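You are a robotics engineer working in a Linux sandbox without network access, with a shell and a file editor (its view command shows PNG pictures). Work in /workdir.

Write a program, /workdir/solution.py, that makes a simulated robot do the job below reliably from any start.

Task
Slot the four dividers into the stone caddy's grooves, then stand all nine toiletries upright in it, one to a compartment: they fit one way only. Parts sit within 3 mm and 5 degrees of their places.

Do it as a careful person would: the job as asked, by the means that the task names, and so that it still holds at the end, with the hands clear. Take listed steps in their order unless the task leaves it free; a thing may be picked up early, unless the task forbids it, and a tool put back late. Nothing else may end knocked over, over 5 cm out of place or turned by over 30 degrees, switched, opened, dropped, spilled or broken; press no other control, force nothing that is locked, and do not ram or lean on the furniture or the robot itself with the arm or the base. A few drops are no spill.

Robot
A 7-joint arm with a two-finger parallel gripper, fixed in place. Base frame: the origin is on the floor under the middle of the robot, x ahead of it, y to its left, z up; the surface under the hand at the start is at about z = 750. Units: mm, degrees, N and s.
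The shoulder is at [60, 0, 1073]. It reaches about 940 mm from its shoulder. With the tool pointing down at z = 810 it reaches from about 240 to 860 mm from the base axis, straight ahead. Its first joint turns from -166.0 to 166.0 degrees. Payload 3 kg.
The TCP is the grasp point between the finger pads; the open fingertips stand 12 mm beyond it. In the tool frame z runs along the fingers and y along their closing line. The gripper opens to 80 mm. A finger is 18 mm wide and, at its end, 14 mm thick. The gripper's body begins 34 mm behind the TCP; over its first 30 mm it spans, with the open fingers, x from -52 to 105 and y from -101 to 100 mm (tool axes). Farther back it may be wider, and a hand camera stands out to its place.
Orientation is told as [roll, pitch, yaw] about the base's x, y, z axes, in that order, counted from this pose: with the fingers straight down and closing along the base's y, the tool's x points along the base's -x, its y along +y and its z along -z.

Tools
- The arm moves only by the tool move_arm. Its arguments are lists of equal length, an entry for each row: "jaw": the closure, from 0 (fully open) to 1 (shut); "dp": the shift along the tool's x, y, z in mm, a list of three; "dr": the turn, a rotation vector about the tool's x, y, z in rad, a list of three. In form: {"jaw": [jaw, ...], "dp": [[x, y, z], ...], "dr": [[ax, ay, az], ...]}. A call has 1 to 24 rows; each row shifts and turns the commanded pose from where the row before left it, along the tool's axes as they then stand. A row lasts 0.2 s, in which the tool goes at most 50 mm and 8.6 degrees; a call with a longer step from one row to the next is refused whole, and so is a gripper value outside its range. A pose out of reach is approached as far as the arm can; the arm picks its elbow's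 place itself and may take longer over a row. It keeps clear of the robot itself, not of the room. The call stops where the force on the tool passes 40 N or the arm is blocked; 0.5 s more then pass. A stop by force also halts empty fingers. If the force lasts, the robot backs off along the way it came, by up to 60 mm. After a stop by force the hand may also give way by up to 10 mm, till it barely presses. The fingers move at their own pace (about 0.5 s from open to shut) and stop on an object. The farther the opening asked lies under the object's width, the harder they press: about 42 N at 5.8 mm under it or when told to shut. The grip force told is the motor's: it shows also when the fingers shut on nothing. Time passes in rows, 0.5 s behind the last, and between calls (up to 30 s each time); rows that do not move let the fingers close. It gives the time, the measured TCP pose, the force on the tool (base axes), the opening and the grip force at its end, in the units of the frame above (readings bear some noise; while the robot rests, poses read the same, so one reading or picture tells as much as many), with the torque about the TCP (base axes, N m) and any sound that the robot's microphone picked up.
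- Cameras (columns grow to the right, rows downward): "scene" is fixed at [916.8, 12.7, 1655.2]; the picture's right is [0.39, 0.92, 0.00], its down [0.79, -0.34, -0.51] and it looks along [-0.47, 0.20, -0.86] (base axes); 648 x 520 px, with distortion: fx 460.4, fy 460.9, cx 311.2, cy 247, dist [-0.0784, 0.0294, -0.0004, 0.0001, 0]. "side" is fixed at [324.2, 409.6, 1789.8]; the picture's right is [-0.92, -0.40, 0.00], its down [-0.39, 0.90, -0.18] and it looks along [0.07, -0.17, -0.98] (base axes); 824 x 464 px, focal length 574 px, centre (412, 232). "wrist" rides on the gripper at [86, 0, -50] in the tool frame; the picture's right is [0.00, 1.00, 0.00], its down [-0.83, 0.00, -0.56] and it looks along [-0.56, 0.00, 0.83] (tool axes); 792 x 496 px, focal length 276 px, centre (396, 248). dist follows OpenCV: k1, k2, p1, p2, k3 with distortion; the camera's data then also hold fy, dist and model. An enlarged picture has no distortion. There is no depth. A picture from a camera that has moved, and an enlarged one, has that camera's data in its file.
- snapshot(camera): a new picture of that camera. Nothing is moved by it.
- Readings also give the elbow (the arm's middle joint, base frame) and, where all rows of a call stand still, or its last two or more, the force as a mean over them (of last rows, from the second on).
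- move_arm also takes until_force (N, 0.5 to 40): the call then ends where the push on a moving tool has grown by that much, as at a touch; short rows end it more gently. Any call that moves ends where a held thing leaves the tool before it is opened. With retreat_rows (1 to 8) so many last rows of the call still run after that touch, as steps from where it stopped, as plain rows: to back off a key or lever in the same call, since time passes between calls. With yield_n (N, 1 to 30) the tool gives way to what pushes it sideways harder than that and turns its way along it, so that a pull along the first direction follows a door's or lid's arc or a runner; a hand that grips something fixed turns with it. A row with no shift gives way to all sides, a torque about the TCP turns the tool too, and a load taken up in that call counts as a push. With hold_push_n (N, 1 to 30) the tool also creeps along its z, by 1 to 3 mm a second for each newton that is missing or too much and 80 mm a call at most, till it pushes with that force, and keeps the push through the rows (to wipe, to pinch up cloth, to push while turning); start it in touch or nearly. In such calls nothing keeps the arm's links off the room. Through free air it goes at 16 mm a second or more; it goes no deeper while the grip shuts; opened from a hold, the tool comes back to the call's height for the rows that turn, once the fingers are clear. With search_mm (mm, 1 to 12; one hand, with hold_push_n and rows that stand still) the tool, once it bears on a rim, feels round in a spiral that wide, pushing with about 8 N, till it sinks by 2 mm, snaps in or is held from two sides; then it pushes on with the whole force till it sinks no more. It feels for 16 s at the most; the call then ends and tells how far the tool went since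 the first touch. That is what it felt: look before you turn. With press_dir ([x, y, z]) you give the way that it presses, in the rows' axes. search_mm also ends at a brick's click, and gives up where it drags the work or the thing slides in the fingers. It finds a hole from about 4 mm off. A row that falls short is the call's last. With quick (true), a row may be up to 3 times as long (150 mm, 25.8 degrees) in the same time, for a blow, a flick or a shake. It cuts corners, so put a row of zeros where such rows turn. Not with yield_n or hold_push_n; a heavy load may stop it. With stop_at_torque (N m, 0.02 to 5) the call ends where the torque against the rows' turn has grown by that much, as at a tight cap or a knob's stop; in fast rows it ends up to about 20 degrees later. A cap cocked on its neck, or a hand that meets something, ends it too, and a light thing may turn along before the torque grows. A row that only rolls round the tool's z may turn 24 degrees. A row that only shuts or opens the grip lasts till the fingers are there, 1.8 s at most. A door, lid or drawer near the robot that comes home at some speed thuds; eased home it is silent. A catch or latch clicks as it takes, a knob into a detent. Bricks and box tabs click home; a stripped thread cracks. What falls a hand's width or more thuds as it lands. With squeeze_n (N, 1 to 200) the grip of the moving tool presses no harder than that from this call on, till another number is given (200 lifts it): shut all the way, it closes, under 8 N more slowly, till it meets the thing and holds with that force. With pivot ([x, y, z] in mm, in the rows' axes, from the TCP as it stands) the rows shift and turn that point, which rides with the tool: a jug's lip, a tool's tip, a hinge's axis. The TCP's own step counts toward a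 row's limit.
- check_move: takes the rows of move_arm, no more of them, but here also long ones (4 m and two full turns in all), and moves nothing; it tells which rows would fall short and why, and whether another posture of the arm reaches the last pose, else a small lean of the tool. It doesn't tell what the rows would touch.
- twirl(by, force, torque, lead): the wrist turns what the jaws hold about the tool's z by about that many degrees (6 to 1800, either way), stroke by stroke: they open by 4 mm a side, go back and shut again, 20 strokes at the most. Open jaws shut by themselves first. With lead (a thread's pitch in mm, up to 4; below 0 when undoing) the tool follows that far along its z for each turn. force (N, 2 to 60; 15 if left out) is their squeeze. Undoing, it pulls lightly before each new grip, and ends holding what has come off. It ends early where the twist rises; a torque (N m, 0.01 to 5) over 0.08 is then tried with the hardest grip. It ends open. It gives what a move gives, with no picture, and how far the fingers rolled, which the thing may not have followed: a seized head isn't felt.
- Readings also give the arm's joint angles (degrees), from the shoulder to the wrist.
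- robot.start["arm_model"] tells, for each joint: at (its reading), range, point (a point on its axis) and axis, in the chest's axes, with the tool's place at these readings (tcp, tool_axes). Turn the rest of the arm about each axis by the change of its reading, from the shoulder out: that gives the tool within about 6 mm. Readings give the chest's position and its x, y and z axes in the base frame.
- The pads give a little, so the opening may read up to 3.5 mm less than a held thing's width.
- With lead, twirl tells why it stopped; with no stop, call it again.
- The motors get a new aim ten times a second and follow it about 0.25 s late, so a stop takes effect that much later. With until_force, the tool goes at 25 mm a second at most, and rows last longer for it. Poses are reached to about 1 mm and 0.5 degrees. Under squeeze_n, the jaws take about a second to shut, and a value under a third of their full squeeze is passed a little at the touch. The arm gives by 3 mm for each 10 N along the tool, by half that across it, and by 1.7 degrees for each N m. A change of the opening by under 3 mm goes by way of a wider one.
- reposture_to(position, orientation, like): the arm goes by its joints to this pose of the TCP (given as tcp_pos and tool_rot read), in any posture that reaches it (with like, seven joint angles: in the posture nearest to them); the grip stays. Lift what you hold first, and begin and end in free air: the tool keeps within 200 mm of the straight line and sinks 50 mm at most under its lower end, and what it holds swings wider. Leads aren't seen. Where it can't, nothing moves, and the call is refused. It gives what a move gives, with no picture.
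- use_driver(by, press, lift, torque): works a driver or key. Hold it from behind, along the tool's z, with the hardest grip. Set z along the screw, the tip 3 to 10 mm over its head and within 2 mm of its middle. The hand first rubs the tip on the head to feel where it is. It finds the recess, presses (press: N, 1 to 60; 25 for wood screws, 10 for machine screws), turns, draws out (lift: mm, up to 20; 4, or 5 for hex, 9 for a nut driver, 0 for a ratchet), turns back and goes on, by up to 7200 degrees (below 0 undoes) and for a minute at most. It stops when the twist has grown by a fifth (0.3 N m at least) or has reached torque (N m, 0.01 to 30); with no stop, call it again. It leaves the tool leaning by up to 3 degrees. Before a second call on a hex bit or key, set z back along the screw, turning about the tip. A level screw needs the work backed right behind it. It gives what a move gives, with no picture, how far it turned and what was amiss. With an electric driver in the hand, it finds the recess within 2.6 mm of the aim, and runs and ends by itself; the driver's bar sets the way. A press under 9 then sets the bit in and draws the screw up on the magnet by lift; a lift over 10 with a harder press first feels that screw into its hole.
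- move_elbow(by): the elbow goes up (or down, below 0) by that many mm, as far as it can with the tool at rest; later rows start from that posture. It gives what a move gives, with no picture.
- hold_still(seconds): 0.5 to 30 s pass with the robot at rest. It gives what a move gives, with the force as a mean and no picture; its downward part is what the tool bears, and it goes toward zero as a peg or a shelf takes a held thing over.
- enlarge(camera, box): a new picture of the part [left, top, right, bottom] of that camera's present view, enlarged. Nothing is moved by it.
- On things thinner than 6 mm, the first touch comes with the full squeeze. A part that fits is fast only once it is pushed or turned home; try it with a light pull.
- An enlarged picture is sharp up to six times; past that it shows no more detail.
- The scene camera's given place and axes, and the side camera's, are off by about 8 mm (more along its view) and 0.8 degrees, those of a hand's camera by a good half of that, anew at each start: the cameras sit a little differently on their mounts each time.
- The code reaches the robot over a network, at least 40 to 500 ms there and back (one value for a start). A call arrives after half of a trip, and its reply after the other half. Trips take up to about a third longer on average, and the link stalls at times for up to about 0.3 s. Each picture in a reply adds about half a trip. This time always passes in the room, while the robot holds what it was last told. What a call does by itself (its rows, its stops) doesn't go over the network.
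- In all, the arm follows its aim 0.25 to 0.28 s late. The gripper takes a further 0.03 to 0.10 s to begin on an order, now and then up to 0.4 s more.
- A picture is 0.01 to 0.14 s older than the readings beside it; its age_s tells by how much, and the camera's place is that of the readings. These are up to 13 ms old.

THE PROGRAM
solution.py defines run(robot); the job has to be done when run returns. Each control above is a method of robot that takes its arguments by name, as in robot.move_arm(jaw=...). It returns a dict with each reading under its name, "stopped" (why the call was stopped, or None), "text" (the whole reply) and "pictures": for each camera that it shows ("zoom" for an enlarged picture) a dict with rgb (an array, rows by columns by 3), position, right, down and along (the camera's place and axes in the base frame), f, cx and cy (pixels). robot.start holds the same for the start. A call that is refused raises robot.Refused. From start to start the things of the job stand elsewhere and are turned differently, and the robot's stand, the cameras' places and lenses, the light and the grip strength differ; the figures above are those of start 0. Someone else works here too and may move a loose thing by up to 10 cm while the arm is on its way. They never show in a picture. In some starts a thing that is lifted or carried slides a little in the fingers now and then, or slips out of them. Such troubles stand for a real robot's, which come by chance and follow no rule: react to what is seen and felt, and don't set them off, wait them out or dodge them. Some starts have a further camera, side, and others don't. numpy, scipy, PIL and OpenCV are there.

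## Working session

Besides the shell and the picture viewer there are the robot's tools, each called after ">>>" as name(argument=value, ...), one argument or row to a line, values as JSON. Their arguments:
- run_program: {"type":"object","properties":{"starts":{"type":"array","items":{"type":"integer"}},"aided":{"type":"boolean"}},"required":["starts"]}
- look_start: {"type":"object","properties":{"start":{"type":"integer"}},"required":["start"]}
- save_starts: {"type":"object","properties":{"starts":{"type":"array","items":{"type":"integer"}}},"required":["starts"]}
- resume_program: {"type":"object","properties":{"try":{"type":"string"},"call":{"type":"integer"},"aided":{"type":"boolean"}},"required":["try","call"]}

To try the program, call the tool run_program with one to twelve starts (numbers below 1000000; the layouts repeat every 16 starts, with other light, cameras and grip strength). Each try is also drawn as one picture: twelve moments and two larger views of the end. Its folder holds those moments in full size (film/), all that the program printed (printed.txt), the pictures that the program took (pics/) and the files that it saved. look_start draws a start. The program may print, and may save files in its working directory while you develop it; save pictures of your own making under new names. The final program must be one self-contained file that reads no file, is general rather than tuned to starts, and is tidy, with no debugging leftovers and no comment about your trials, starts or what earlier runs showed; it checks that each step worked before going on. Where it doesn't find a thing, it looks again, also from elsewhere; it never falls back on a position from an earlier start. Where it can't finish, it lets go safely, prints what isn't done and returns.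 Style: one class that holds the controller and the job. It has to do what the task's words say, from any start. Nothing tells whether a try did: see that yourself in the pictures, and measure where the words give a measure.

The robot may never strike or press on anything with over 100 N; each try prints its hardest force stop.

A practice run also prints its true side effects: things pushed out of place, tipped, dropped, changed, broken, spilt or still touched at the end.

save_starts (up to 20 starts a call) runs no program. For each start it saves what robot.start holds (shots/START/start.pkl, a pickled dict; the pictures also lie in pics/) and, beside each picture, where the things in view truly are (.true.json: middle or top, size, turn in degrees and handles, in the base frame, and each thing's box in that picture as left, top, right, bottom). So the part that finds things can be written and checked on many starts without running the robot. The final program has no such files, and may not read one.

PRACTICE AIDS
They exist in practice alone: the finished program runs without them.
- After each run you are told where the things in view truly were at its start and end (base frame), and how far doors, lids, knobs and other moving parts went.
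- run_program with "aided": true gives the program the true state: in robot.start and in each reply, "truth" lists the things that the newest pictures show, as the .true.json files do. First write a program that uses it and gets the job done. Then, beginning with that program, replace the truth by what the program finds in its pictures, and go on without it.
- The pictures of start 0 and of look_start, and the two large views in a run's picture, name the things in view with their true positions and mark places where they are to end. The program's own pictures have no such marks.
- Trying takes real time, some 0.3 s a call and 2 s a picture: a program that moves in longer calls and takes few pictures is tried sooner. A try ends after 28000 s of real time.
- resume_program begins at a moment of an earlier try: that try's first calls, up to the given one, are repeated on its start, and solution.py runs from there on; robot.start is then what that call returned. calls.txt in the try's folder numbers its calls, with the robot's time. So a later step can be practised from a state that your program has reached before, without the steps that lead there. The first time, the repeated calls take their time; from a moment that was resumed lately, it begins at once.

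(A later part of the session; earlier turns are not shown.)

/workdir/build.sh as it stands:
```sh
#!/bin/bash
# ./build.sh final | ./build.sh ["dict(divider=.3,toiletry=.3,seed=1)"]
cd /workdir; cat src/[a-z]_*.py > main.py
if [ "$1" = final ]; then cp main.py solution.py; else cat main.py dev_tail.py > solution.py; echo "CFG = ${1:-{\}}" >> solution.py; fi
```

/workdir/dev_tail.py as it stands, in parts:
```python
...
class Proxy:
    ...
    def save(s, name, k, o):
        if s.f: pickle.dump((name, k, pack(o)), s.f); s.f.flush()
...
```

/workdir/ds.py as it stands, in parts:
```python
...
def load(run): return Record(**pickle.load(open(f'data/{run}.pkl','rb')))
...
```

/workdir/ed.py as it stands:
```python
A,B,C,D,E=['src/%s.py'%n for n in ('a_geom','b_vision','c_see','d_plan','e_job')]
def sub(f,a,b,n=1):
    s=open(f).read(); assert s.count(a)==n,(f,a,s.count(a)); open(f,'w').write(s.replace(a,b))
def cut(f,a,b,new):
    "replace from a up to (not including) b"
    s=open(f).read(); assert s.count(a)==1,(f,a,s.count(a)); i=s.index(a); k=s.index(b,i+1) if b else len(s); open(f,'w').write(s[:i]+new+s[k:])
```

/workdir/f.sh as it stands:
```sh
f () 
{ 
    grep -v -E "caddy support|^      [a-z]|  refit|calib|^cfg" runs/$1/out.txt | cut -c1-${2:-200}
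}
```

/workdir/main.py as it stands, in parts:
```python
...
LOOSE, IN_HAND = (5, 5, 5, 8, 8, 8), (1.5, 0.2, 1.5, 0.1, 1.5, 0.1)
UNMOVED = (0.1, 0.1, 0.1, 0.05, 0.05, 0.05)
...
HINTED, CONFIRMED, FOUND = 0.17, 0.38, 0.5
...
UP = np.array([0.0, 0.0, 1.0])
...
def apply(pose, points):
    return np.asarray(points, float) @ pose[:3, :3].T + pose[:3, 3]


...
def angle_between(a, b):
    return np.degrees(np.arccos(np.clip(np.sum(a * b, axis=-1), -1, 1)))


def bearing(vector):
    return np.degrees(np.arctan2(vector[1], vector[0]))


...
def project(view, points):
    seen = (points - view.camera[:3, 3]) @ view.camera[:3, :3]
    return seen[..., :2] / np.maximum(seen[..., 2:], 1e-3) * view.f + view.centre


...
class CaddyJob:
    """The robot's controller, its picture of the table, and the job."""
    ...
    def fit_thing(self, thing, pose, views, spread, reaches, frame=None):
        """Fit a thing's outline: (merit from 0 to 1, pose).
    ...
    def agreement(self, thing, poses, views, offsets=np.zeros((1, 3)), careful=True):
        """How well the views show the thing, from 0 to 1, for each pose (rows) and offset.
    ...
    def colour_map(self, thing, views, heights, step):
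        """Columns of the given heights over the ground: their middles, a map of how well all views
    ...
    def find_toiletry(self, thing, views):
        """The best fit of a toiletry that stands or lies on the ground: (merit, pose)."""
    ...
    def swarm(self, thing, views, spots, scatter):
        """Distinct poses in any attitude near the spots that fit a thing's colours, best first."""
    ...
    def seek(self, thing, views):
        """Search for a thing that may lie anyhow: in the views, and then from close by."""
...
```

```bash
cd /workdir; sed -n 340,650p src/c_see.py
```

```text
            pose = self.best_fit(thing, [guess], close, offsets, (4, 4, 1, 1, 1, 3))[1]
            merit, pose = self.fit_thing(thing, pose, close + views, (3, 3, 2, 2, 2, 2), (2, 1))
            if merit > CONFIRMED and self.levelled(thing, pose) is not None:
                fits.append((thing, pose))
        thing = self.read_notches(fits, close)
        if thing is not None and len(self.racks) < len(self.dividers) and not self.seated(thing):
            rack = placed(guess, (0, 0, 0), (*thing.pose[:2, 3], guess[2, 3]))
            self.racks.append(apply(rack, RACK_SKIN))
        return thing is not None

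    def read_notches(self, fits, views):
        """Of (divider, pose) fits, adopt the one and the way round that the notches bear out."""
        readings = sorted(((max(notch_marks(view, thing, way) for view in views), thing, way)
                           for thing, pose in fits
                           for way in [pose] + [flipped(thing, pose, axis) for axis in "xyz"]),
                          key=by_merit, reverse=True)
        if not readings or readings[0][0] < readings[1][0] + 0.2:
            return None
        _, thing, pose = readings[0]
        thing.pose, thing.way_known = pose, True
        return thing

    def swarm(self, thing, views, spots, scatter):
        """Distinct poses in any attitude near the spots that fit a thing's colours, best first."""
        chance, clues = np.random.default_rng(0), []
        for part in thing.parts:
            points = np.vstack([chance.permutation(part.core)[:12], chance.permutation(skin(part))])
            points = points[:48 if part is thing.parts[0] else 20]
            clues.append((part.colour, points - np.sign(points - part.mid) * 0.7 - thing.middle))
        maps = []
        for view in views:
            screens = self.screens(view, thing)
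            layers = {}
            for colour, _ in clues:
                unexplained = uncovered(view, [one for one in screens if one[1].colour == colour])
                worth = (body_likeness(view, colour) * unexplained
                         + 1.5 * (likeness(view, colour) - 1))
                layers[colour] = cv2.GaussianBlur(worth.astype(np.float32), (0, 0), 1.5)
            maps.append((view, depth_map(view, screens), layers))

        def score(turns, places):
            total = np.zeros(len(places))
            for colour, points in clues:
                points = points @ turns.transpose(0, 2, 1) + places[:, None]
                ever = np.zeros(points.shape[:2], bool)
                for view, depths, layers in maps:
                    pixels = project(view, points)
                    ahead = (points - view.camera[:3, 3]) @ view.camera[:3, 2]
                    seen = in_frame(view, pixels) & (ahead < sample(depths, pixels) + 2)
                    total += (seen * sample(layers[colour], pixels)).sum(1) / len(views)
                    ever |= seen
                sunk = ramp(self.ground(points) - points[..., 2], 1, 6)
                total -= (0.3 * ~ever + 2 * sunk).sum(1)
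            return total

        distinct = []
        for pose in breed(score, spots, scatter):
            pose = pose @ shift(-thing.middle)
            shape = KDTree(apply(pose, thing.skin))
            if all(shape.query(apply(other, thing.skin[::3]))[0].max() > 7 for other in distinct):
                distinct.append(pose)
        return distinct

    def seek(self, thing, views):
        """Search for a thing that may lie anyhow: in the views, and then from close by."""
        if thing.doubted_at is not None and self.study_closely(thing, thing.doubted_at):
            return
        maps = [self.colour_map(thing, views, height, 5.0) for height in (4, 25, 55)]
        cells = np.vstack([cells for cells, _, _ in maps])
        blobs = np.hstack([(blob - cv2.blur(blob, (25, 25))).ravel() * within
                           for _, blob, within in maps])
        guesses = self.swarm(thing, views, cells[np.argsort(-blobs)[:250]], 8)[:12]
        fits = [self.fit_thing(thing, pose, views, LOOSE, (5, 3, 2)) for pose in guesses]
        if not thing.notches:
            fits.append(self.find_toiletry(thing, views))
        visited = []
        for merit, guess in sorted(fits, key=by_merit, reverse=True):
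            if merit < HINTED or len(visited) == 3:
                break
            middle = apply(guess, thing.middle)
            if all(norm(middle - spot) > 40 for spot in visited):
                visited.append(middle)
                if self.study_closely(thing, guess):
                    return

    def study_closely(self, thing, guess):
        """Find a thing's pose near a rough guess, from pictures all round it."""
        middle = apply(guess, thing.middle)
        margin = lattice((-18, 18), (-18, 18), (-10, 10))
        views = self.look_round(middle, np.vstack(apply(guess, thing.skin) + margin[:, None]))
        guesses = [guess] + self.swarm(thing, views, middle[None], 12)[:10]
        merit, pose = max((self.fit_thing(thing, pose, views, LOOSE, (5, 4, 3, 2, 1))
                           for pose in guesses), key=by_merit)
        if merit < CONFIRMED:
            return False
        pose = self.fit_resting(thing, pose, views)[1]
        if thing.notches:
            if self.read_notches([(thing, pose)], views) is None:
                thing.pose, thing.way_known = pose, False
        else:
            self.adopt(thing, pose)
        return True

    def adopt(self, thing, pose):
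        """Take a toiletry's pose.  One without a cap is taken to stand on its foot only if it
        can't have turned over."""
        if len(thing.parts) == 1 and pose[2, 2] < 0:
            pose = flipped(thing, pose, "x")
        tumbled = thing.lost_at is not None and (
            thing.lost_at[2, 2] < 0.9 or norm((pose - thing.lost_at)[:2, 3]) > 40)
        thing.pose = pose
        thing.way_known = len(thing.parts) > 1 or (pose[2, 2] > 0.8 and not tumbled)

    def study_label(self, thing):
        """Tell the top of a carton or jar from its foot: their print is off the middle."""
        middle = apply(thing.pose, thing.parts[0].mid)
        facing = bearing(middle - self.shoulder)
        area, height = 0, 0
        for heading, side in ((0, 1), (0, -1), (-80, 1), (-80, -1), (80, 1), (80, -1)):
            eye = middle + apply(turn("z", facing + heading), (side * 140, 0, 200))
            view = self.look_from(eye, middle, heading, apply(thing.pose, thing.skin))
            area, height = max((area, height), print_on(view, thing, self.screens(view, thing)))
            if area > 250:
                break
        if area > 50:
            if (height > thing.height / 2) == thing.round:
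                thing.pose = flipped(thing, thing.pose, "x")
            thing.way_known = True

    def levelled(self, thing, pose):
        """The pose made to rest flat on the ground, or None if it isn't near to that."""
        up = pose[2, :3]
        if thing.round and abs(up[2]) < 0.7:
            face = unit(up * (1, 1, 0))
        else:
            face = np.sign(up) * (np.abs(up) == np.abs(up).max())
        middle, lean = apply(pose, thing.parts[0].mid), angle_between(face, up)
        level = spin(unit(np.cross(pose[:3, :3] @ face, UP)) * lean) @ pose
        level = placed(level, thing.parts[0].mid, middle)
        gap = apply(level, thing.skin)[:, 2].min() - self.ground(middle)
        return raised(level, -gap) if lean < 3.5 and abs(gap) < 4 else None

    def fit_resting(self, thing, pose, views):
        """Refine the pose of a thing at rest, flat on the ground if it is so: (merit, pose)."""
        level = self.levelled(thing, pose)
        if level is None:
            return self.fit_thing(thing, pose, views, (1.5, 1.5, 1, 1, 1, 1.5), (3, 2, 1))
        return self.fit_thing(thing, level, views, (2.5, 2.5, 0.1, 0.05, 0.05, 3), (3, 2, 1))

    def refit(self, thing, views, radius):
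        """Seek a thing at its pose, or else within `radius` of it: (merit, pose)."""
        near = self.fit_resting(thing, thing.pose, views)
        merit, pose = self.best_fit(thing, [thing.pose], views, square(radius), (4, 4, 2, 2, 2, 5))
        return self.fit_resting(thing, pose, views) if merit > near[0] + 0.15 else near

    def in_sight(self, thing, views):
        """The share of a thing's outline that the best of the views shows."""
        whole = 4 * np.sort(thing.parts[0].half)[1:].sum()
        return max(self.agreement(thing, [thing.pose], [view])[1].item() for view in views) / whole

    def doubt(self, thing):
        """Forget a thing's pose, unless a search has already borne it out.  Tells if it did."""
        if thing.doubted_at is not None:
            if norm(apply(thing.doubted_at, thing.middle) - apply(thing.pose, thing.middle)) < 6:
                return False
        thing.pose, thing.doubted_at = None, thing.pose
        return True

    def confirm(self, thing, views, radius):
        merit, pose = self.refit(thing, views, radius)
        if merit > CONFIRMED:
            thing.pose = pose
        else:
            self.doubt(thing)

    def missing(self):
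        return [thing for thing in self.things if thing.pose is None]

    def survey(self):
        """Look over the table: confirm the loose things that are known, and seek the others."""
        views = []
        for forward, height in ((-160, 400), (20, 380), (-90, 270)):
            views += self.overview(forward, height)
            for thing in self.things:
                if (thing.pose is not None and not self.seated(thing)
                        and self.in_sight(thing, views) > 0.3):
                    self.confirm(thing, views, 6)
            for thing in reversed(self.missing()):
                if thing.lost_at is None and not thing.notches:
                    merit, pose = self.find_toiletry(thing, views)
                    if merit > FOUND:
                        self.adopt(thing, pose)
            if self.missing_dividers():
                self.find_dividers(views)
            for thing in self.missing():
                if thing.lost_at is not None or thing.doubted_at is not None or len(views) > 3:
                    self.seek(thing, views)
            if not self.missing():
                return

    def inspect(self):
        """Look into the caddy from all round, and doubt the toiletries that aren't seen there."""
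        seated = [thing for thing in self.toiletries if self.seated(thing)]
        views = self.look_round(apply(self.caddy, (0, 0, 2 * RIM)), None)
        for thing in seated:
            if self.fit_resting(thing, thing.pose, views)[0] < HINTED:
                self.doubt(thing)

    def review(self, thing):
        """Look again at a thing from above it.  Tells if it and its neighbours are as thought."""
        views, was = [self.picture()], apply(thing.pose, thing.middle)
        if self.in_sight(thing, views) > 0.15:
            self.confirm(thing, views, 12)
        for other in self.toiletries:
            if (other is not thing and other.pose is not None and not self.seated(other)
                    and norm(other.pose[:3, 3] - was) < 280 and self.in_sight(other, views) > 0.5
                    and self.refit(other, views, 3)[0] < CONFIRMED and self.doubt(other)):
                return False
        return thing.pose is not None and norm(apply(thing.pose, thing.middle) - was) < 4

    def still_there(self, thing):
        """A last look at a thing, with the fingers just over it."""
        views = [self.picture()]
        merit = self.fit_thing(thing, thing.pose, views, (1,) * 6, (3, 2, 1))[0]
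        return (merit > 0.7 * CONFIRMED or self.in_sight(thing, views) < 0.15
                or not self.doubt(thing))

    def fit_hold(self, hold, views, spread):
        """Fit the held thing in the tool's frame: (merit, hold)."""
        merit, pose = self.fit_thing(self.held, self.tool @ hold, views, spread, (3, 2, 1, 0.6),
                                     self.tool)
        return merit, inv(self.tool) @ pose

    def twisted(self, hold, views):
        """The hold with the twist that fits best: a bottle can turn as its cap is pinched."""
        cap = self.held.parts[-1]
        if self.held.round or not cap.round or abs(self.width - 2 * cap.half[0]) > 2.5:
            return hold
        fits = [(self.fit_hold(hold @ turn("z", twist), views, IN_HAND)[0] - 0.015 * abs(twist),
                 hold @ turn("z", twist)) for twist in np.arange(-6, 7, 1.5)]
        return max(fits, key=by_merit)[1]

    def search_hold(self, view):
        """Seek the held thing wherever it may have slid and swung to: its likeliest hold."""
        thing, downward = self.held, self.tool[2, :3] * (-1, 0, -1)
        holds = np.array([shift(slide) @ turn("y", pitch) @ self.hold
                          for slide in lattice((-15, 0, 15), [0], (-15, 0, 15))
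                          for pitch in range(-100, 101, 4)])
        slides = square(7.5, 2.5)[:, [0, 2, 1]]
        marks, lengths = self.agreement(thing, self.tool @ holds, [view],
                                        slides @ self.tool[:3, :3].T, careful=False)
        marks *= ramp(lengths, 0, 100)
        guesses = [shift(slides[marks[row].argmax()]) @ holds[row]
                   for row in np.argsort(-marks.max(1))[:20]]
        guesses += [shift(slide * downward) @ turn("y", pitch) @ self.hold
                    for slide in range(0, 21, 4) for pitch in range(-12, 13, 4)]

        def rating(fit):
            length = self.agreement(thing, [self.tool @ fit[1]], [view])[1].item()
            swing = abs(turn_of(fit[1] @ inv(self.hold))[1])
            return fit[0] * ramp(length, -60, 100) - 0.05 * ramp(swing, 0, 20)

        return max((self.fit_hold(guess, [view], (3, 0.2, 3, 0.1, 3, 0.1)) for guess in guesses),
                   key=rating)[1]

    def note_hold(self, planned, resting):
        """Measure how a thing sits in the fingers that have just closed on it.  Tells if that is
        about as planned.

        The pads square it up across them; the rest follows from where it rests.
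        """
        thing, self.hold = self.held, planned
        views = [self.picture(apply(self.tool @ planned, thing.skin))]
        if resting:
            error = inv(self.tool) @ thing.pose @ inv(planned)
            self.hold = shift(error[:3, 3] * (1, 0, 1)) @ turn("y", turn_of(error)[1]) @ planned
            level = shift(self.tool[:3, 3]) @ pointing_down(self.tool[:3, 1])
            merit, pose = self.fit_thing(thing, self.tool @ self.hold, views,
                                         (1.5, 0.1, 0.1, 0.05, 0.05, 0.05), (3, 2, 1, 0.6), level)
            if merit > CONFIRMED:
                self.hold = inv(self.tool) @ pose
        self.hold = self.twisted(self.hold, views)
        merit, seen = self.fit_hold(self.hold, views, IN_HAND)
        self.sighting = Record(merit=merit, seen=seen if merit > CONFIRMED else self.hold)
        thing.pose = self.tool @ self.hold
        return merit > HINTED or not resting or self.in_sight(thing, views) < 0.25

    def check_hold(self, margin=0.18):
        """See whether the held thing has slid or swung since it was last seen, and allow for it
        if that fits better by the margin.  Tells if the thing could be made out.

        A slight shift is taken relative to the last sighting, so that the fit's own bias cancels.
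        """
        last = self.sighting
        views = [self.picture(apply(self.tool @ self.hold, self.held.skin))]
        unmoved = max(self.fit_hold(hold, views, UNMOVED)[0] for hold in (last.seen, self.hold))
        if unmoved > max(last.merit, FOUND) - margin / 2:
            return True
        merit, seen = self.fit_hold(self.twisted(last.seen, views), views, IN_HAND)
        hold, found = seen @ inv(last.seen) @ self.hold, self.search_hold(self.picture())
        views = [self.picture(apply(self.tool @ found, self.held.skin))]
        better, found = self.fit_hold(self.twisted(found, views), views, IN_HAND)
        if better > merit + 0.05:
            merit, seen, hold = better, found, found
        if merit > max(unmoved + margin, CONFIRMED):
            self.hold, self.sighting = hold, Record(merit=merit, seen=seen)
        self.held.pose = self.tool @ self.hold
        return max(merit, unmoved) > max(0.55 * last.merit, 0.7 * CONFIRMED)
```

```bash
cd /workdir; ls runs/025_start127/*.pkl; ls runs/025_start127/pics | grep png | sed -n 45,62p; python3 - <<'E'
from PIL import Image
import glob
fs=sorted(glob.glob('runs/025_start127/pics/*_wrist.png'))
sel=[f for f in fs if 217<=int(f.split('/')[-1][:3])<=236]
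print(sel)
ims=[Image.open(f) for f in sel[:9:1]]
W=Image.new('RGB',(792*2,496*2))
for k,i in enumerate([0,3,6,7]):
    W.paste(ims[i],((k%2)*792,(k//2)*496))
W.save('v/m.png')
E
```

```text
runs/025_start127/close_111.pkl
runs/025_start127/close_120.pkl
runs/025_start127/close_273.pkl
runs/025_start127/close_282.pkl
runs/025_start127/close_302.pkl
runs/025_start127/rec.pkl
runs/025_start127/seek_103.pkl
runs/025_start127/seek_223.pkl
runs/025_start127/seek_229.pkl
runs/025_start127/seek_235.pkl
runs/025_start127/seek_241.pkl
runs/025_start127/seek_247.pkl
runs/025_start127/seek_253.pkl
runs/025_start127/seek_259.pkl
runs/025_start127/seek_265.pkl
runs/025_start127/seek_288.pkl
runs/025_start127/seek_294.pkl
runs/025_start127/seek_308.pkl
runs/025_start127/seek_314.pkl
runs/025_start127/seek_320.pkl
runs/025_start127/seek_326.pkl
runs/025_start127/seek_332.pkl
runs/025_start127/seek_338.pkl
runs/025_start127/seek_344.pkl
runs/025_start127/seek_350.pkl
runs/025_start127/seek_356.pkl
runs/025_start127/seek_362.pkl
runs/025_start127/seek_368.pkl
199_zoom.png
233_zoom.png
235_wrist.png
239_wrist.png
247_zoom.png
257_wrist.png
259_wrist.png
261_wrist.png
263_wrist.png
265_wrist.png
267_wrist.png
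270_wrist.png
272_wrist.png
274_wrist.png
276_wrist.png
278_wrist.png
280_wrist.png
283_wrist.png
['runs/025_start127/pics/235_wrist.png']Traceback (most recent call last):
  File "<stdin>", line 9, in <module>
IndexError: list index out of range
```

View /workdir/v/m.png

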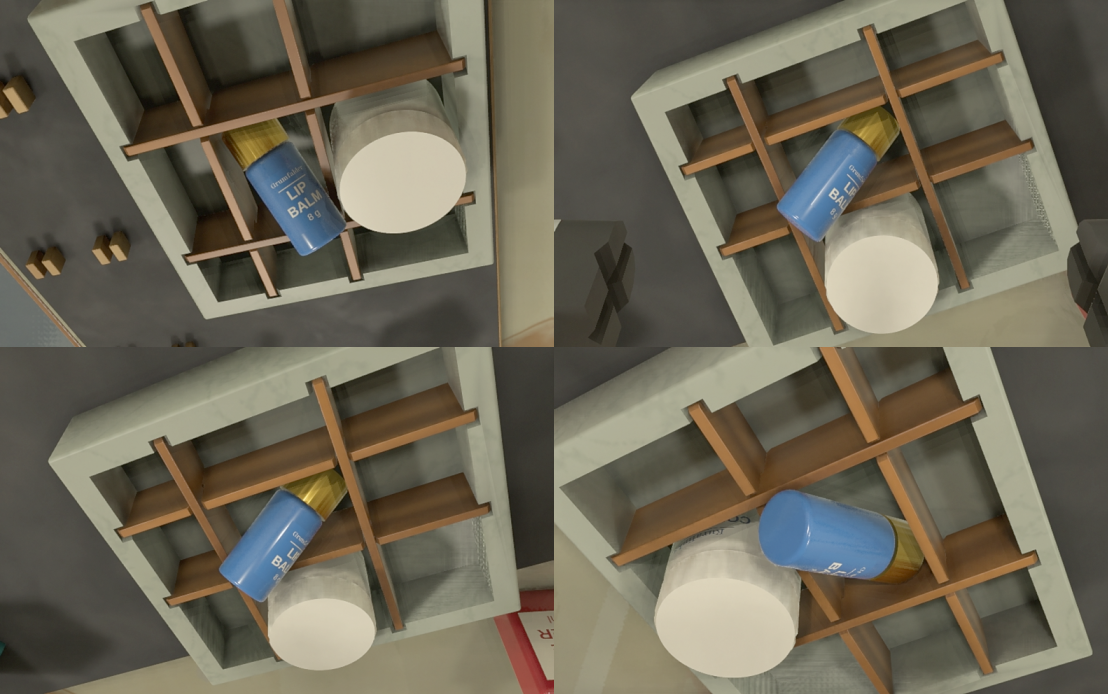

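```bash
cd /workdir; python3 - <<'E'
import pickle,cv2,numpy as np
R=[]
with open('runs/025_start127/rec.pkl','rb') as f:
    while True:
        try:R.append(pickle.load(f))
        except Exception:break
ims=[cv2.imdecode(list(R[n][2]['pictures'].values())[0]['rgb'],1)[...,::-1] for n in range(217,236) if R[n][0]=='snapshot']
print(len(ims))
cv2.imwrite('v/m.png',np.vstack([np.hstack([ims[0],ims[3]]),np.hstack([ims[6],ims[8]])]))
E
```

```text
9
```

View /workdir/v/m.png

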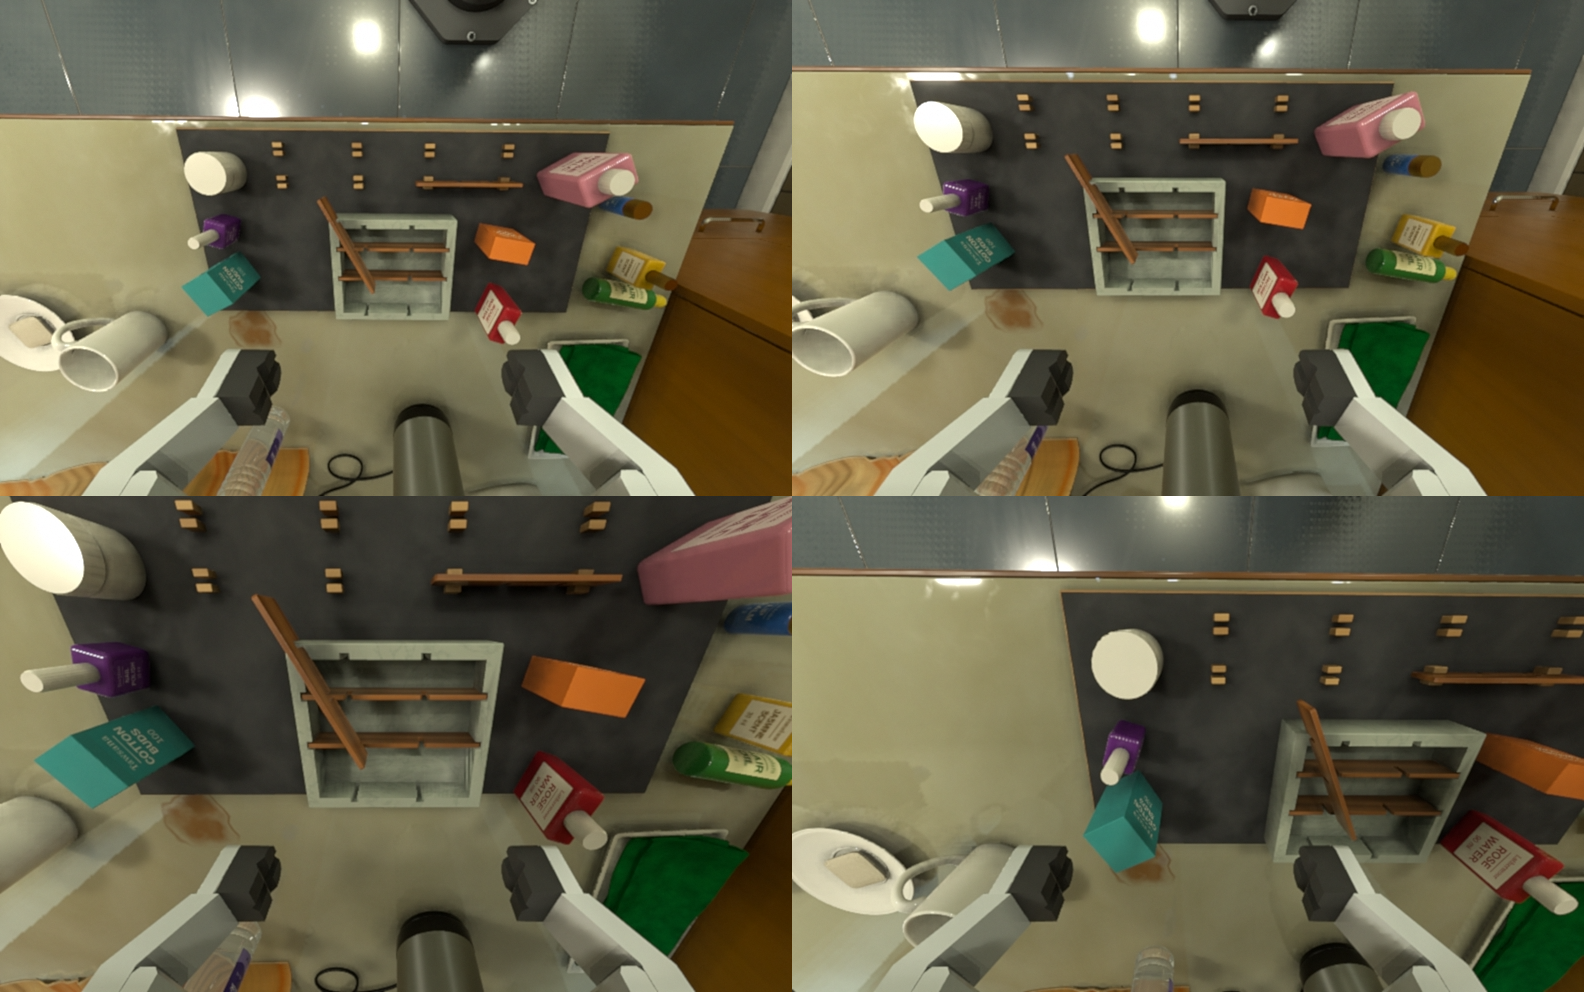

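```bash
cd /workdir; grep -n "def breed" -A32 src/b_vision.py; grep -n "def uncovered" -A16 src/b_vision.py;  grep -n "def body_likeness" -A14 src/b_vision.py; grep -n "def depth_map" -A14 src/b_vision.py; ls t_*.py; grep -l "seek_" t_*.py; cat t_plan.py
```

```text
218:def breed(score, spots, scatter):
219-    """Poses in any attitude near the spots, bred from random ones for a high `score`.
220-
221-    `score(turns, places)` rates rotation matrices with their positions.  The best come first.
222-    """
223-    chance, lines, brood = np.random.default_rng(0), 48, 20
224-    turns = Rotation.random(6000, chance)
225-    places = chance.choice(spots, len(turns)) + chance.normal(0, scatter, (len(turns), 3))
226-    marks = score(turns.as_matrix(), places)
227-    for size in np.geomspace(1, 0.06, 28):
228-        if len(marks) > lines * brood:
229-            best = np.argsort(-marks)[:lines]
230-        else:
231-            best = marks.reshape(lines, brood).argmax(1) + brood * np.arange(lines)
232-        parents = np.repeat(best, brood)
233-        change = chance.normal(0, size, (len(parents), 6))
234-        change *= chance.random(change.shape) < 0.5
235-        change[::brood] = 0
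236-        turns = turns[parents] * Rotation.from_rotvec(0.45 * change[:, :3])
237-        places = places[parents] + 11 * change[:, 3:]
238-        marks = score(turns.as_matrix(), places)
239-    best = marks.reshape(lines, brood).argmax(1) + brood * np.arange(lines)
240-    return [shift(places[index]) @ spin(turns[index].as_rotvec(degrees=True))
241-            for index in best[np.argsort(-marks[best])]]
242-
243-
244-def notch_marks(view, thing, pose):
245-    """From 0 to 1, how plainly a view shows a divider's notches where the pose has them."""
246-    face = np.sign(apply(inv(pose), view.camera[:3, 3])[1]) * DIVIDER_THICKNESS / 2
247-    marks = []
248-    for notch in thing.notches:
249-        points = notch + lattice((-6, -1, 0, 1, 6), [face], np.arange(-5, 6, 2))
250-        colours = sample(balanced(view), project(view, apply(pose, points)))
75:def uncovered(view, screens):
76-    """1 where the picture isn't covered by the screens, a list of (pose, solid)."""
77-    free = np.ones(view.rgb.shape[:2], np.float32)
78-    for pose, part in screens:
79-        swell = part.half / (part.half - part.edge)
80-        corners = apply(pose, part.mid + (part.core - part.mid) * swell)
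81-        if ((corners - view.camera[:3, 3]) @ view.camera[:3, 2]).min() > 2:
82-            pixels = np.round(project(view, corners)).astype(np.int32)
83-            cv2.fillConvexPoly(free, cv2.convexHull(pixels), 0.0)
84-    free[[0, -1]] = free[:, [0, -1]] = 0
85-    return cv2.erode(free, np.ones((3, 3), np.uint8))
86-
87-
88-def unobstructed(view):
89-    """1 where the picture isn't covered by the fingers."""
90-    if "open" not in view.maps:
91-        view.maps["open"] = uncovered(view, view.hand)
58:def body_likeness(view, colour):
59-    """The likeness with the holes filled that labels leave in it.  White counts the more, the
60-    brighter it is than the stone."""
61-    plain = likeness(view, colour)
62-    if colour == "white":
63-        return plain * ramp(balanced(view).min(2), 0.8, 1.5).astype(np.float32)
64-    if colour not in LABELLED:
65-        return plain
66-    size = int(LABEL_SIZE * view.f / (view.camera[2, 3] - TABLE_Z - 50)) | 1
67-    return cv2.morphologyEx(plain, cv2.MORPH_CLOSE, np.ones((size, size), np.uint8))
68-
69-
70-def contrast(a, b):
71-    """From 0 to 1, how plainly two balanced colours differ."""
72-    return ramp(norm(a - b, axis=-1) / (norm(a + b, axis=-1) / 2 + 0.3), 0.03, 0.18)
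95:def depth_map(view, screens):
96-    """For each pixel, how far ahead of the camera the screens are."""
97-    rows, columns = (np.arange(1.5, size, 4) for size in view.size[::-1])
98-    rays = np.c_[(lattice(rows, columns)[:, ::-1] - view.centre) / view.f,
99-                 np.ones(len(rows) * len(columns))]
100-    depths = first_hits(view.camera[:3, 3], apply(view.camera, rays), screens, 0.5)
101-    depths = np.minimum(depths, 1e4).astype(np.float32).reshape(len(rows), -1)
102-    return cv2.resize(depths, tuple(view.size), interpolation=cv2.INTER_NEAREST)
103-
104-
105-def outline(view, part, pose, spacing):
106-    """Points about `spacing` mm apart on a solid's silhouette, and their outward normals."""
107-    core, eye = apply(pose, part.core), view.camera[:3, 3]
108-    if ((core - eye) @ view.camera[:3, 2]).min() < 5:
109-        return np.empty((0, 3)), np.empty((0, 3))
t_a.py
t_arm.py
t_b.py
t_case.py
t_dbg.py
t_drop.py
t_h2.py
t_h3.py
t_hold.py
t_lab.py
t_plan.py
t_prop.py
t_see.py
t_see2.py
t_slide.py
t_stat.py
t_yaw.py
import pickle,time,sys,json,glob,numpy as np
from main import *
np.set_printoptions(precision=1,suppress=True,linewidth=170)
class R: pass
def world(s,flip=0):
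    st=pickle.load(open(f'shots/{s}/start.pkl','rb')); r=R(); r.start=st; j=CaddyJob(r)
    T={}
    for f in glob.glob(f'shots/{s}/pics/*.true.json'):
        for t in json.load(open(f))['things']: T[t['name']]=t
    d=json.load(open(f'shots/{s}/pics/000_side.true.json'))['things'][0]; j.caddy=shift(d['centre'])@turn('z',d['yaw'])@shift(100,164,-15)
    for d,(u,v) in zip(j.dividers,((-100,-164),(100,-122),(100,-164),(-100,-122))):
        d.pose=j.caddy@shift(u,v,0)@turn('z',180*(u>0)); d.way_known=True; j.racks.append(apply(d.pose,RACK_SKIN))
    for th in j.toiletries:
        t=T[th.name]; R_=turn('z',t['yaw'])
        if t['tilt']>45:
            thick=t['foot_top_z'][1]-t['foot_top_z'][0]
            roll=0 if th.round or abs(thick-t['size'][1])<abs(thick-t['size'][0]) else 90
            R_=turn('z',t['yaw']+180*flip)@turn('x',90)@turn('z',roll)
        th.pose=placed(R_,(0,0,th.height/2),np.array(t['centre'])); th.way_known=True
        lv=j.levelled(th,th.pose)
        if lv is not None: th.pose=lv
    return j,any(T[th.name]['tilt']>45 for th in j.toiletries)
def fake_travel(j,goal):
    path=j.way_across(goal); levels=j.safe_levels(path)
    path=np.array([raised(p,max(level-p[2,3],0)) for p,level in zip(path,levels)]); A_=j.posture(path); span,able=A_.span,A_.able
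    j.tool=j.aim=goal; j.reply=dict(j.reply); j.reply['joint angles']=[0]*6+[j.posture(goal).roll]
    return '' if able.all() else '!%d/%d(sp%.0f)'%((~able).sum(),len(able),span.max())
if __name__=='__main__':
  for s in map(int,sys.argv[1:]) if sys.argv[1:] else range(16):
    for flip in (0,1):
        j,lying=world(s,flip)
        if flip and not lying: continue
        t0=time.time(); out=[]; n=0; worst=0
        for th,done in [(t,j.seated) for t in j.dividers]+[(t,j.seated) for t in j.toiletries*2]:
            for k in range(8):
                if done(th): break
                t=time.time(); m=j.next_move(th); worst=max(worst,time.time()-t)
                if m is None: out.append('NOWAY '+th.name); break
                a,b=m.thing.pose@m.approach,m.target@inv(m.hold)
                j.width=80; w=fake_travel(j,a); j.held,j.hold,j.width=m.thing,m.hold,m.width; w+=fake_travel(j,b); j.held=None
                m.thing.pose=m.target; n+=1
                ta,tb=[angle_between(x[:3,2],-UP) for x in (a,b)]
                if w or not j.seated(m.thing) or m.cost>9 or max(ta,tb)>15:
                    out.append('%s%s c%.0f t%.0f/%.0f s%.0f/%.0f%s'%(m.thing.name[:5],'' if j.seated(m.thing) else '->%s%s'%(apply(inv(j.caddy),m.target[:3,3])[:2].round().astype(int),'' if m.target[2,2]>.9 else 'L'),m.cost,ta,tb,j.posture(a).span,j.posture(b).span,w))
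        print(s,flip,'moves',n,'%.0fs worst %.1f'%(time.time()-t0,worst),'; '.join(out),flush=True)
```

```bash
cd /workdir; cat > t_seek.py <<'E'
from t_drop import *
def load(f):
    st,th,a,truth=pickle.load(open(f,'rb')); j=CaddyJob.__new__(CaddyJob); vars(j).update(st)
    V=[Record(**dict(vars(v),rgb=(cv2.imdecode(v.rgb,-1)/64).astype(np.float32))) for v in a[0]]
    T=truth['things'] if isinstance(truth,dict) else truth
    return j,th,V,a[1:],[t for t in T or [] if t['name']==th.name]
def near(j,th,p,T): 
    return min([norm(apply(p,th.middle)-t['centre']) for t in T]+[999])
def d2(j,th,p):
    l=inv(j.caddy)@p; return '%s t%.0f/%.0f y%.0f'%(apply(l,th.middle).round().astype(int),angle_between(l[:3,2],UP),angle_between(l[:3,0],UP),bearing(l[:3,0]))
if __name__=='__main__':
  for f in sys.argv[1:]:
    j,th,views,_,T=load(f); print(f,[(t['centre'],t['yaw'],t['tilt']) for t in T], [d2(j,th,d.pose) for d in j.dividers if d.pose is not None])
    maps=[j.colour_map(th,views,h,5.0) for h in (4,25,55)]
    cells=np.vstack([c for c,_,_ in maps]); blobs=np.hstack([(b-cv2.blur(b,(25,25))).ravel()*w for _,b,w in maps])
    S=cells[np.argsort(-blobs)[:250]]; L=apply(inv(j.caddy),S)
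    print('spots near',[(norm(S-t['centre'],axis=1)<40).sum() for t in T], np.sort(-blobs)[[0,100,250]]*100)
    for g in j.swarm(th,views,S,8)[:12]:
        m,p=j.fit_thing(th,g,views,LOOSE,(5,3,2)); print('  ',d2(j,th,g),'->',d2(j,th,p),'%.2f'%m,'%.0f'%near(j,th,p,T))
E
export OMP_NUM_THREADS=1; python3 t_seek.py runs/025_start127/seek_223.pkl runs/025_start127/seek_235.pkl
```

```text
runs/025_start127/seek_223.pkl [([719.0, 271.0, 814.0], 72.0, 180), ([554.0, 327.0, 774.0], -45.0, 180)] ['[-2  9 25] t0/90 y-0', '[  0 -35  25] t0/90 y-0', '[-100 -121   15] t0/90 y0']
spots near [np.int64(22), np.int64(3)] [-96.4 -80.8 -53.9]
   [-451   95   22] t137/73 y-80 -> [-450   98   22] t133/72 y-77 0.14 414
   [-443   43   44] t139/119 y108 -> [-440   44   43] t138/119 y109 0.06 381
   [-447  -26   47] t88/131 y119 -> [-444  -29   48] t85/131 y118 0.08 359
   [-451  -13   54] t118/44 y-58 -> [-449  -13   53] t115/43 y-64 0.03 369
   [-460  -42   60] t120/40 y2 -> [-460  -43   60] t119/39 y3 0.00 373
   [-447  -30   58] t119/146 y146 -> [-446  -31   57] t122/144 y143 0.00 362
   [-438  -48   70] t103/147 y169 -> [-439  -47   71] t106/147 y164 0.00 352
   [-452  -46   52] t79/144 y154 -> [-452  -47   51] t80/145 y150 0.05 362
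   [-455  -39   51] t75/34 y-22 -> [-454  -40   51] t75/36 y-21 0.05 367
   [-458  -43   65] t114/130 y136 -> [-458  -43   65] t115/129 y135 0.00 371
   [-465  -42   52] t55/138 y164 -> [-465  -43   52] t53/136 y163 0.00 377
   [-451  -43   59] t84/41 y-18 -> [-450  -44   59] t84/42 y-18 0.00 363
runs/025_start127/seek_235.pkl [([719.0, 271.0, 814.0], 72.0, 180), ([554.0, 327.0, 774.0], -45.0, 180)] ['[-2  9 25] t0/90 y-0', '[  0 -35  25] t0/90 y-0', '[-100 -122   15] t0/90 y0']
spots near [np.int64(37), np.int64(1)] [-97.5 -82.2 -59. ]
   [-470   72    2] t118/93 y-91 -> [-471   72    0] t119/95 y-92 0.00 420
   [-441   91   42] t120/130 y123 -> [-440   92   42] t122/129 y122 0.07 403
   [-447   48   41] t110/51 y-65 -> [-448   46   40] t108/49 y-63 0.05 389
   [-443   37   36] t140/114 y101 -> [-443   37   35] t139/113 y100 0.06 379
   [-440   66   51] t101/144 y153 -> [-439   64   50] t99/145 y157 0.13 390
   [-437   56   52] t106/141 y140 -> [-439   56   51] t105/142 y145 0.10 385
   [-435   41   50] t127/123 y111 -> [-435   41   49] t126/123 y115 0.02 375
   [-442   35   44] t119/51 y-61 -> [-440   34   45] t118/52 y-61 0.04 377
   [-448   35   46] t61/129 y115 -> [-446   35   45] t59/130 y117 0.03 383
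   [-457   21   44] t67/128 y102 -> [-456   22   44] t66/128 y100 0.03 386
   [-432    1   54] t84/150 y163 -> [-430   -1   53] t82/151 y158 0.17 355
   [-440  -11   55] t77/152 y139 -> [-438  -10   54] t76/153 y137 0.08 359
```

```bash
cd /workdir; ls runs/*/seek_*.pkl | awk -F/ '{print substr($2,1,3)}' | sort | uniq -c | tr '\n' ' '; python3 - <<'E'
from ed import *
cut(C,'        guesses = self.swarm(thing, views, cells[np.argsort(-blobs)[:250]], 8)[:12]','        visited = []','''        fits = [(0.0, None) if thing.notches else self.find_toiletry(thing, views)]
        for _ in range(7):
            patch = np.flatnonzero(norm((cells - cells[blobs.argmax()])[:, :2], axis=1) < 90)
            guesses = self.swarm(thing, views, cells[patch[np.argsort(-blobs[patch])[:120]]], 8)
            fits += [self.fit_thing(thing, pose, views, LOOSE, (5, 3, 2)) for pose in guesses[:10]]
            blobs[patch] = 0
            if max(fits, key=by_merit)[0] > FOUND or blobs.max() < 0.03:
                break
''')
E
./build.sh final
cat > t_seek2.py <<'E'
from t_seek import *
for f in sys.argv[1:]:
    try: j,th,views,_,T=load(f)
    except Exception as e: print(f,'load',e); continue
    if not T: continue
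    th.doubted_at=None; out=[]
    def sc(t,g): out.append('%.0f(%.2f)'%(near(j,th,g,T),j.fit_thing(th,g,views,UNMOVED,(1,))[0])); return False
    j.study_closely=sc; t=time.time()
    try: j.seek(th,views)
    except Exception as e: print(f,'ERR',e); continue
    print('ok ' if out and min(float(o.split('(')[0]) for o in out)<20 else 'BAD',f[5:],th.name[:6],len(views),' '.join(out),'%.0fs'%(time.time()-t),flush=True)
E
export OMP_NUM_THREADS=1; python3 t_seek2.py runs/025_start127/seek_{103,223,229,235,259,265,288,294}.pkl
```

```text
     20 017      41 018      21 021      14 022       6 023       3 024      91 025 ok  025_start127/seek_103.pkl long d 3 2(0.72) 41(0.50) 146(0.38) 2s
ok  025_start127/seek_223.pkl short  3 19(0.50) 60(0.18) 1s
ok  025_start127/seek_229.pkl short  6 4(0.66) 47(0.38) 2s
ok  025_start127/seek_235.pkl short  9 1(0.79) 35(0.42) 10(0.39) 8s
ok  025_start127/seek_259.pkl short  3 12(0.55) 96(0.36) 86(0.25) 2s
ok  025_start127/seek_265.pkl short  6 1(0.78) 12(0.37) 47(0.24) 5s
ok  025_start127/seek_288.pkl short  9 1(0.80) 75(0.37) 107(0.21) 8s
ok  025_start127/seek_294.pkl short  3 0(0.76) 1s
```

```bash
cd /workdir; export OMP_NUM_THREADS=1; (python3 t_seek2.py runs/018*/seek_*.pkl runs/021*/seek_*.pkl > /tmp/s1.txt 2>&1 &); python3 t_seek2.py runs/022*/seek_*.pkl $(ls runs/025*/seek_*.pkl | grep -v 127 | grep -v 125) > /tmp/s2.txt 2>&1; sleep 45; cat /tmp/s1.txt /tmp/s2.txt | grep -c '^ok'; cat /tmp/s1.txt /tmp/s2.txt | grep -v '^ok' | cut -c1-150
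```

```text
101
BAD 018_start65/seek_316.pkl short  6 156(0.63) 101(0.44) 33(0.38) 4s
BAD 018_start75/seek_54.pkl long d 3 50(0.49) 57(0.40) 96(0.20) 1s
BAD 018_start76/seek_54.pkl long d 3 154(0.56) 170(0.21) 1s
BAD 021_start84/seek_297.pkl hair o 6 24(0.32) 15s
BAD 021_start84/seek_303.pkl hair o 9 26(0.30) 18s
BAD 021_start84/seek_339.pkl hair o 3 21(0.50) 4s
BAD 021_start84/seek_345.pkl hair o 6 23(0.28) 14s
BAD 021_start84/seek_363.pkl hair o 6 23(0.31) 14s
BAD 025_start117/seek_811.pkl lip ba 3 22(0.77) 2s
BAD 025_start121/seek_257.pkl short  3 166(0.60) 72(0.20) 192(0.22) 3s
BAD 025_start121/seek_263.pkl short  6 193(0.50) 3s
BAD 025_start126/seek_860.pkl rose w 3 82(0.34) 62(0.31) 46(0.23) 10s
```

View /workdir/runs/025_start116/film/11_1289s.png

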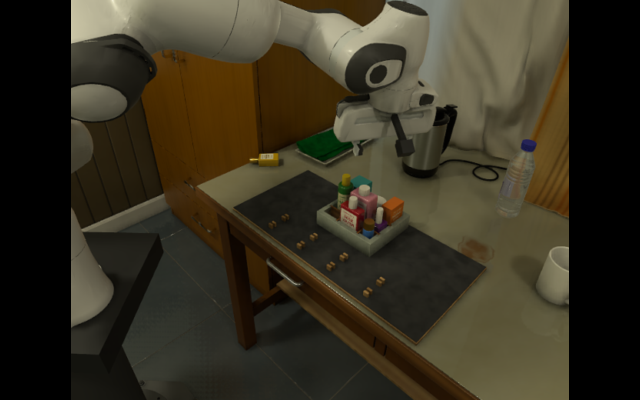

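```bash
cd /workdir; export OMP_NUM_THREADS=1; cp main.py /tmp/main_new.py; cat src_v7/[a-z]_*.py > main.py; python3 t_seek2.py runs/018_start65/seek_316.pkl runs/018_start7[56]/seek_54.pkl runs/021_start84/seek_{297,339}.pkl runs/025_start121/seek_{257,263}.pkl runs/025_start126/seek_860.pkl; cp /tmp/main_new.py main.py; . ./f.sh; f 025_start121 200 | grep -A9 "^#257 " | head -14;  f 025_start126 200 | grep -B3 -A9 "^#8[67]. " | head -24; f 018_start76 200 | grep -B1 -A6 "^#6. " | head -14
```

```text
ok  018_start65/seek_316.pkl short  6 1(0.78) 3s
ok  018_start75/seek_54.pkl long d 3 2(0.73) 41(0.60) 50(0.51) 1s
ok  018_start76/seek_54.pkl long d 3 16(0.50) 42(0.30) 1s
BAD 021_start84/seek_297.pkl hair o 6  6s
BAD 021_start84/seek_339.pkl hair o 3  4s
BAD 025_start121/seek_257.pkl short  3  1s
ok  025_start121/seek_263.pkl short  6 3(0.72) 51(0.42) 41(0.23) 2s
BAD 025_start126/seek_860.pkl rose w 3 20(0.35) 92(0.30) 50(0.20) 6s
#257 p68 t535   seek short divider None cpu 1
#271 p75 t569   closely short divider True guess [-277.   -23.7   13.4] tilt 175.2 yaw -90.0 ERR [-1.2  0.9 -2.8] ttilt 180 -> [-275.3  -23.8   -0.1] tilt 0.0 yaw 89.9 ERR [-0.1 -0.4 -1.4] ttilt 180 T
#271 p75 t569   seek short divider [-275.3  -23.8   -0.1] tilt 0.0 yaw 89.9 ERR [-0.1 -0.4 -1.4] ttilt 180 cpu 5
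#271 p75 t569 survey shor=0.58 cold=0.89 lip =0.79 soap=0.95 cott=0.95 nail=0.83 scen=0.84 rose=0.75 talc=0.80 hair=0.81 shor=0.61 cold=0.88 lip =0.82 soap=0.96 cott=0.97 nail=0.86 scen=0.83 rose=0.69
#271 p75 t569 MOVE hair oil bottle to [-340. -115.   -9.] up 1.0 cost 30.6 tilt 0/0 w 20/32 tcp [  0.   0. 113.] cpu 3
#284 p78 t595   grip 0.91 d [-0.5  0.1 -0.5] [ 0.   0.1 -0. ] w 19.6 F [-0.1  0.3  0.3]  43.9 ERR [-0.6  0.5 -1.3] ttilt 0
#289 p81 t601   hold True 0.74 0.75 0.76 0.78  60.1 ERR [-1.2 -0.3 -1.2] ttilt 0
#298 p81 t620   lower True steps 7 off [ 0.   0.7 -0. ] F [-0.4 -0.6  3.5] maxlat 0.7 maxT 0.04  
#302 p82 t626 MOVE short divider to [39.  0. 10.] up 1.0 cost 22.1 tilt 30/30 w 4/16 tcp [-7. -0. 30.] cpu 1
#317 p85 t656   grip 0.70 d [ 0.2  0.2 -0. ] [ 0.  -0.1  0.1] w 3.7 F [-0.1 -0.1  0.2]  89.7 ERR [-0.5  0.  -1.3] ttilt 180
#848 p156 t1550   grip 0.88 d [-0.8  0.1 -0.7] [ 0.   0.2 -0. ] w 19.4 F [ 0.2 -0.2  1. ]  155.1 ERR [-0.3 -0.1 -1. ] ttilt 0
   INJECTED SLIP at row 10 w 0.0
Setback: the rose water bottle slipped out of the fingers.
#868 p163 t1597   closely rose water bottle False guess [ 23.4 -15.7  12. ] tilt 1.8 yaw 154.6 ERR [ 24.7  -9.1 -28.9] ttilt 0 -> None True
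#877 p167 t1618   closely rose water bottle False guess [-17.2   5.8  54. ] tilt 129.3 yaw -19.7 ERR [ 12.5  33.8 -37.9] ttilt 0 -> None True
#886 p171 t1640   closely rose water bottle False guess [31.5 20.1 36.1] tilt 90.5 yaw -78.1 ERR [ 56.9   9.4 -55.8] ttilt 0 -> None True
#886 p171 t1640   seek rose water bottle None cpu 16
#900 p178 t1685   closely rose water bottle False guess [23.3 -3.4 21.8] tilt 89.7 yaw 79.3 ERR [ 34.5  -1.4 -70.1] ttilt 0 -> None True
#909 p182 t1706   closely rose water bottle True guess [  0.1 -18.3  40.8] tilt 6.1 yaw -8.9 ERR [ 2.9  1.7 -0.4] ttilt 0 -> [ -2.5 -26.8  39.7] tilt 0.2 yaw -4.4 ERR [-0.3  0.3 -1.2] ttilt 0 True
#909 p182 t1706   seek rose water bottle [ -2.5 -26.8  39.7] tilt 0.2 yaw -4.4 ERR [-0.3  0.3 -1.2] ttilt 0 cpu 19
#909 p182 t1706 survey talc=0.63 hair=0.75 F:rose=0.32 talc=0.62 hair=0.74 F:rose=0.44
#909 p182 t1706 MOVE rose water bottle to [-215.  -35.    0.] up 1.0 cost 28.8 tilt 0/0 w 57/69 tcp [ 0. -0. 71.] cpu 1
#922 p185 t1729   grip 0.78 d [ 0.2  0.1 -0.5] [ 0.  -0.1  0. ] w 57.0 F [ 0.3 -0.3 -0.2]  -4.4 ERR [-0.9 -0.5 -0.6] ttilt 0
#925 p186 t1736   hold True 0.89 0.80  59.7 ERR [ 0.5 -0.5 -0.4] ttilt 0
Setback: the long divider slipped out of the fingers.
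#62 p24 t143   closely long divider True guess [-13.8   2.   31.2] tilt 175.0 yaw -2.6 ERR [ -0.9   8.  -10.1] ttilt 12 -> [-7.7 -3.1 40.7] tilt 12.4 yaw 0.9 ERR [-0.2  0.2 -0.6] ttilt 12 True
#62 p24 t143   seek long divider [-7.7 -3.1 40.7] tilt 12.4 yaw 0.9 ERR [-0.2  0.2 -0.6] ttilt 12 cpu 3
#62 p24 t143 survey long=0.56 shor=0.71 shor=0.66 cold=0.83 lip =0.86 soap=0.95 cott=0.87 nail=0.83 scen=0.77 rose=0.74 talc=0.85 hair=0.76
#62 p24 t143 MOVE long divider to [-230.  125.   -9.] up 1.0 cost 36.6 tilt 1/12 w 4/16 tcp [-7.  0. 26.] cpu 2
#75 p27 t168   grip 0.89 d [0.  0.1 0.5] [-0.  -0.1  0. ] w 3.2 F [0.2 0.  0.2]  0.9 ERR [-0.  -0.4 -0.2] ttilt 12
#78 p28 t177   hold True 0.84 0.83  0.1 ERR [-0.1  0.  -0.1] ttilt 0
#87 p28 t198   lower True steps 7 off [ 0.2  0.1 -0. ] F [ 0.1 -0.5  2.3] maxlat 0.5 maxT 0.14  
#100 p33 t226   closely long divider True guess [-230.  125.   -9.] tilt 0.0 yaw -0.0 ERR [12.  12.1 12.7] ttilt 90 -> [-229.6  108.1   -7.2] tilt 90.0 yaw 0.0 ERR [ 0.2 -0.1 -0.5] ttilt 90 True
#100 p33 t226 DRAG long divider [-229.6  108.1   -7.2] tilt 90.0 yaw 0.0 ERR [ 0.2 -0.1 -0.5] ttilt 90 (array([-229.6,  108.1,    6.8]), array([12.,  0.,  0.]), 10) cpu 4
   #105 STOP stopped in row 7: touch F [0.1, 0.1, 0.3] w 1.8
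```

```bash
cd /workdir; export OMP_NUM_THREADS=1; cat > /tmp/a.py <<'E'
import sys; sys.path.insert(0,'/workdir')
from t_seek import *
ims=[]
for f in sys.argv[1:]:
    j,th,views,_,T=load(f); th.doubted_at=None; out=[]
    def sc(t,g): out.append(g); return False
    j.study_closely=sc; j.seek(th,views)
    g=out[0]; print(f,d2(j,th,g),'true',[apply(inv(j.caddy),t['centre']) for t in T],[d2(j,th,d.pose) for d in j.dividers if d.pose is not None])
    v=max(views,key=lambda v:j.agreement(th,[g],[v])[1].item()); im=np.ascontiguousarray(v.rgb.clip(0,255).astype(np.uint8)[...,::-1]); im=cv2.resize(im,None,fx=2,fy=2)
    px=project(v,apply(g,th.parts[0].core))*2; cv2.polylines(im,[cv2.convexHull(px.astype(np.int32))],True,(0,255,0),1)
    c=np.clip(px.mean(0).astype(int),(250,200),(1334,792)); ims.append(im[c[1]-200:c[1]+200,c[0]-250:c[0]+250])
cv2.imwrite('v/m.png',np.hstack(ims))
E
python3 /tmp/a.py runs/018_start65/seek_316.pkl runs/018_start76/seek_54.pkl runs/025_start121/seek_257.pkl
```

```text
runs/018_start65/seek_316.pkl [-233 -194   56] t97/10 y42 true [array([   0.8, -163.9,   16.1]), array([-100.4, -122.3,   16.1])] ['[ 0  9 25] t0/90 y-0', '[  0 -35  25] t0/90 y-0', '[-100 -122   15] t0/90 y0']
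runs/018_start76/seek_54.pkl [ -96 -127   63] t138/132 y174 true [array([-7.5, -3. , 41.3]), array([ 100.4, -121.5,   15.3])] ['[ 101 -122   15] t0/90 y-180', '[ 101 -164   15] t0/90 y-180', '[ -99 -122   15] t0/90 y0']
runs/025_start121/seek_257.pkl [ 39 -46  69] t52/136 y21 true [array([-275.5,  -23.5,   16.3]), array([ -99.4, -121.6,   16.3])] ['[ 0  9 25] t0/90 y-0', '[  0 -35  25] t0/90 y0', '[-100 -122   15] t0/90 y0']
```

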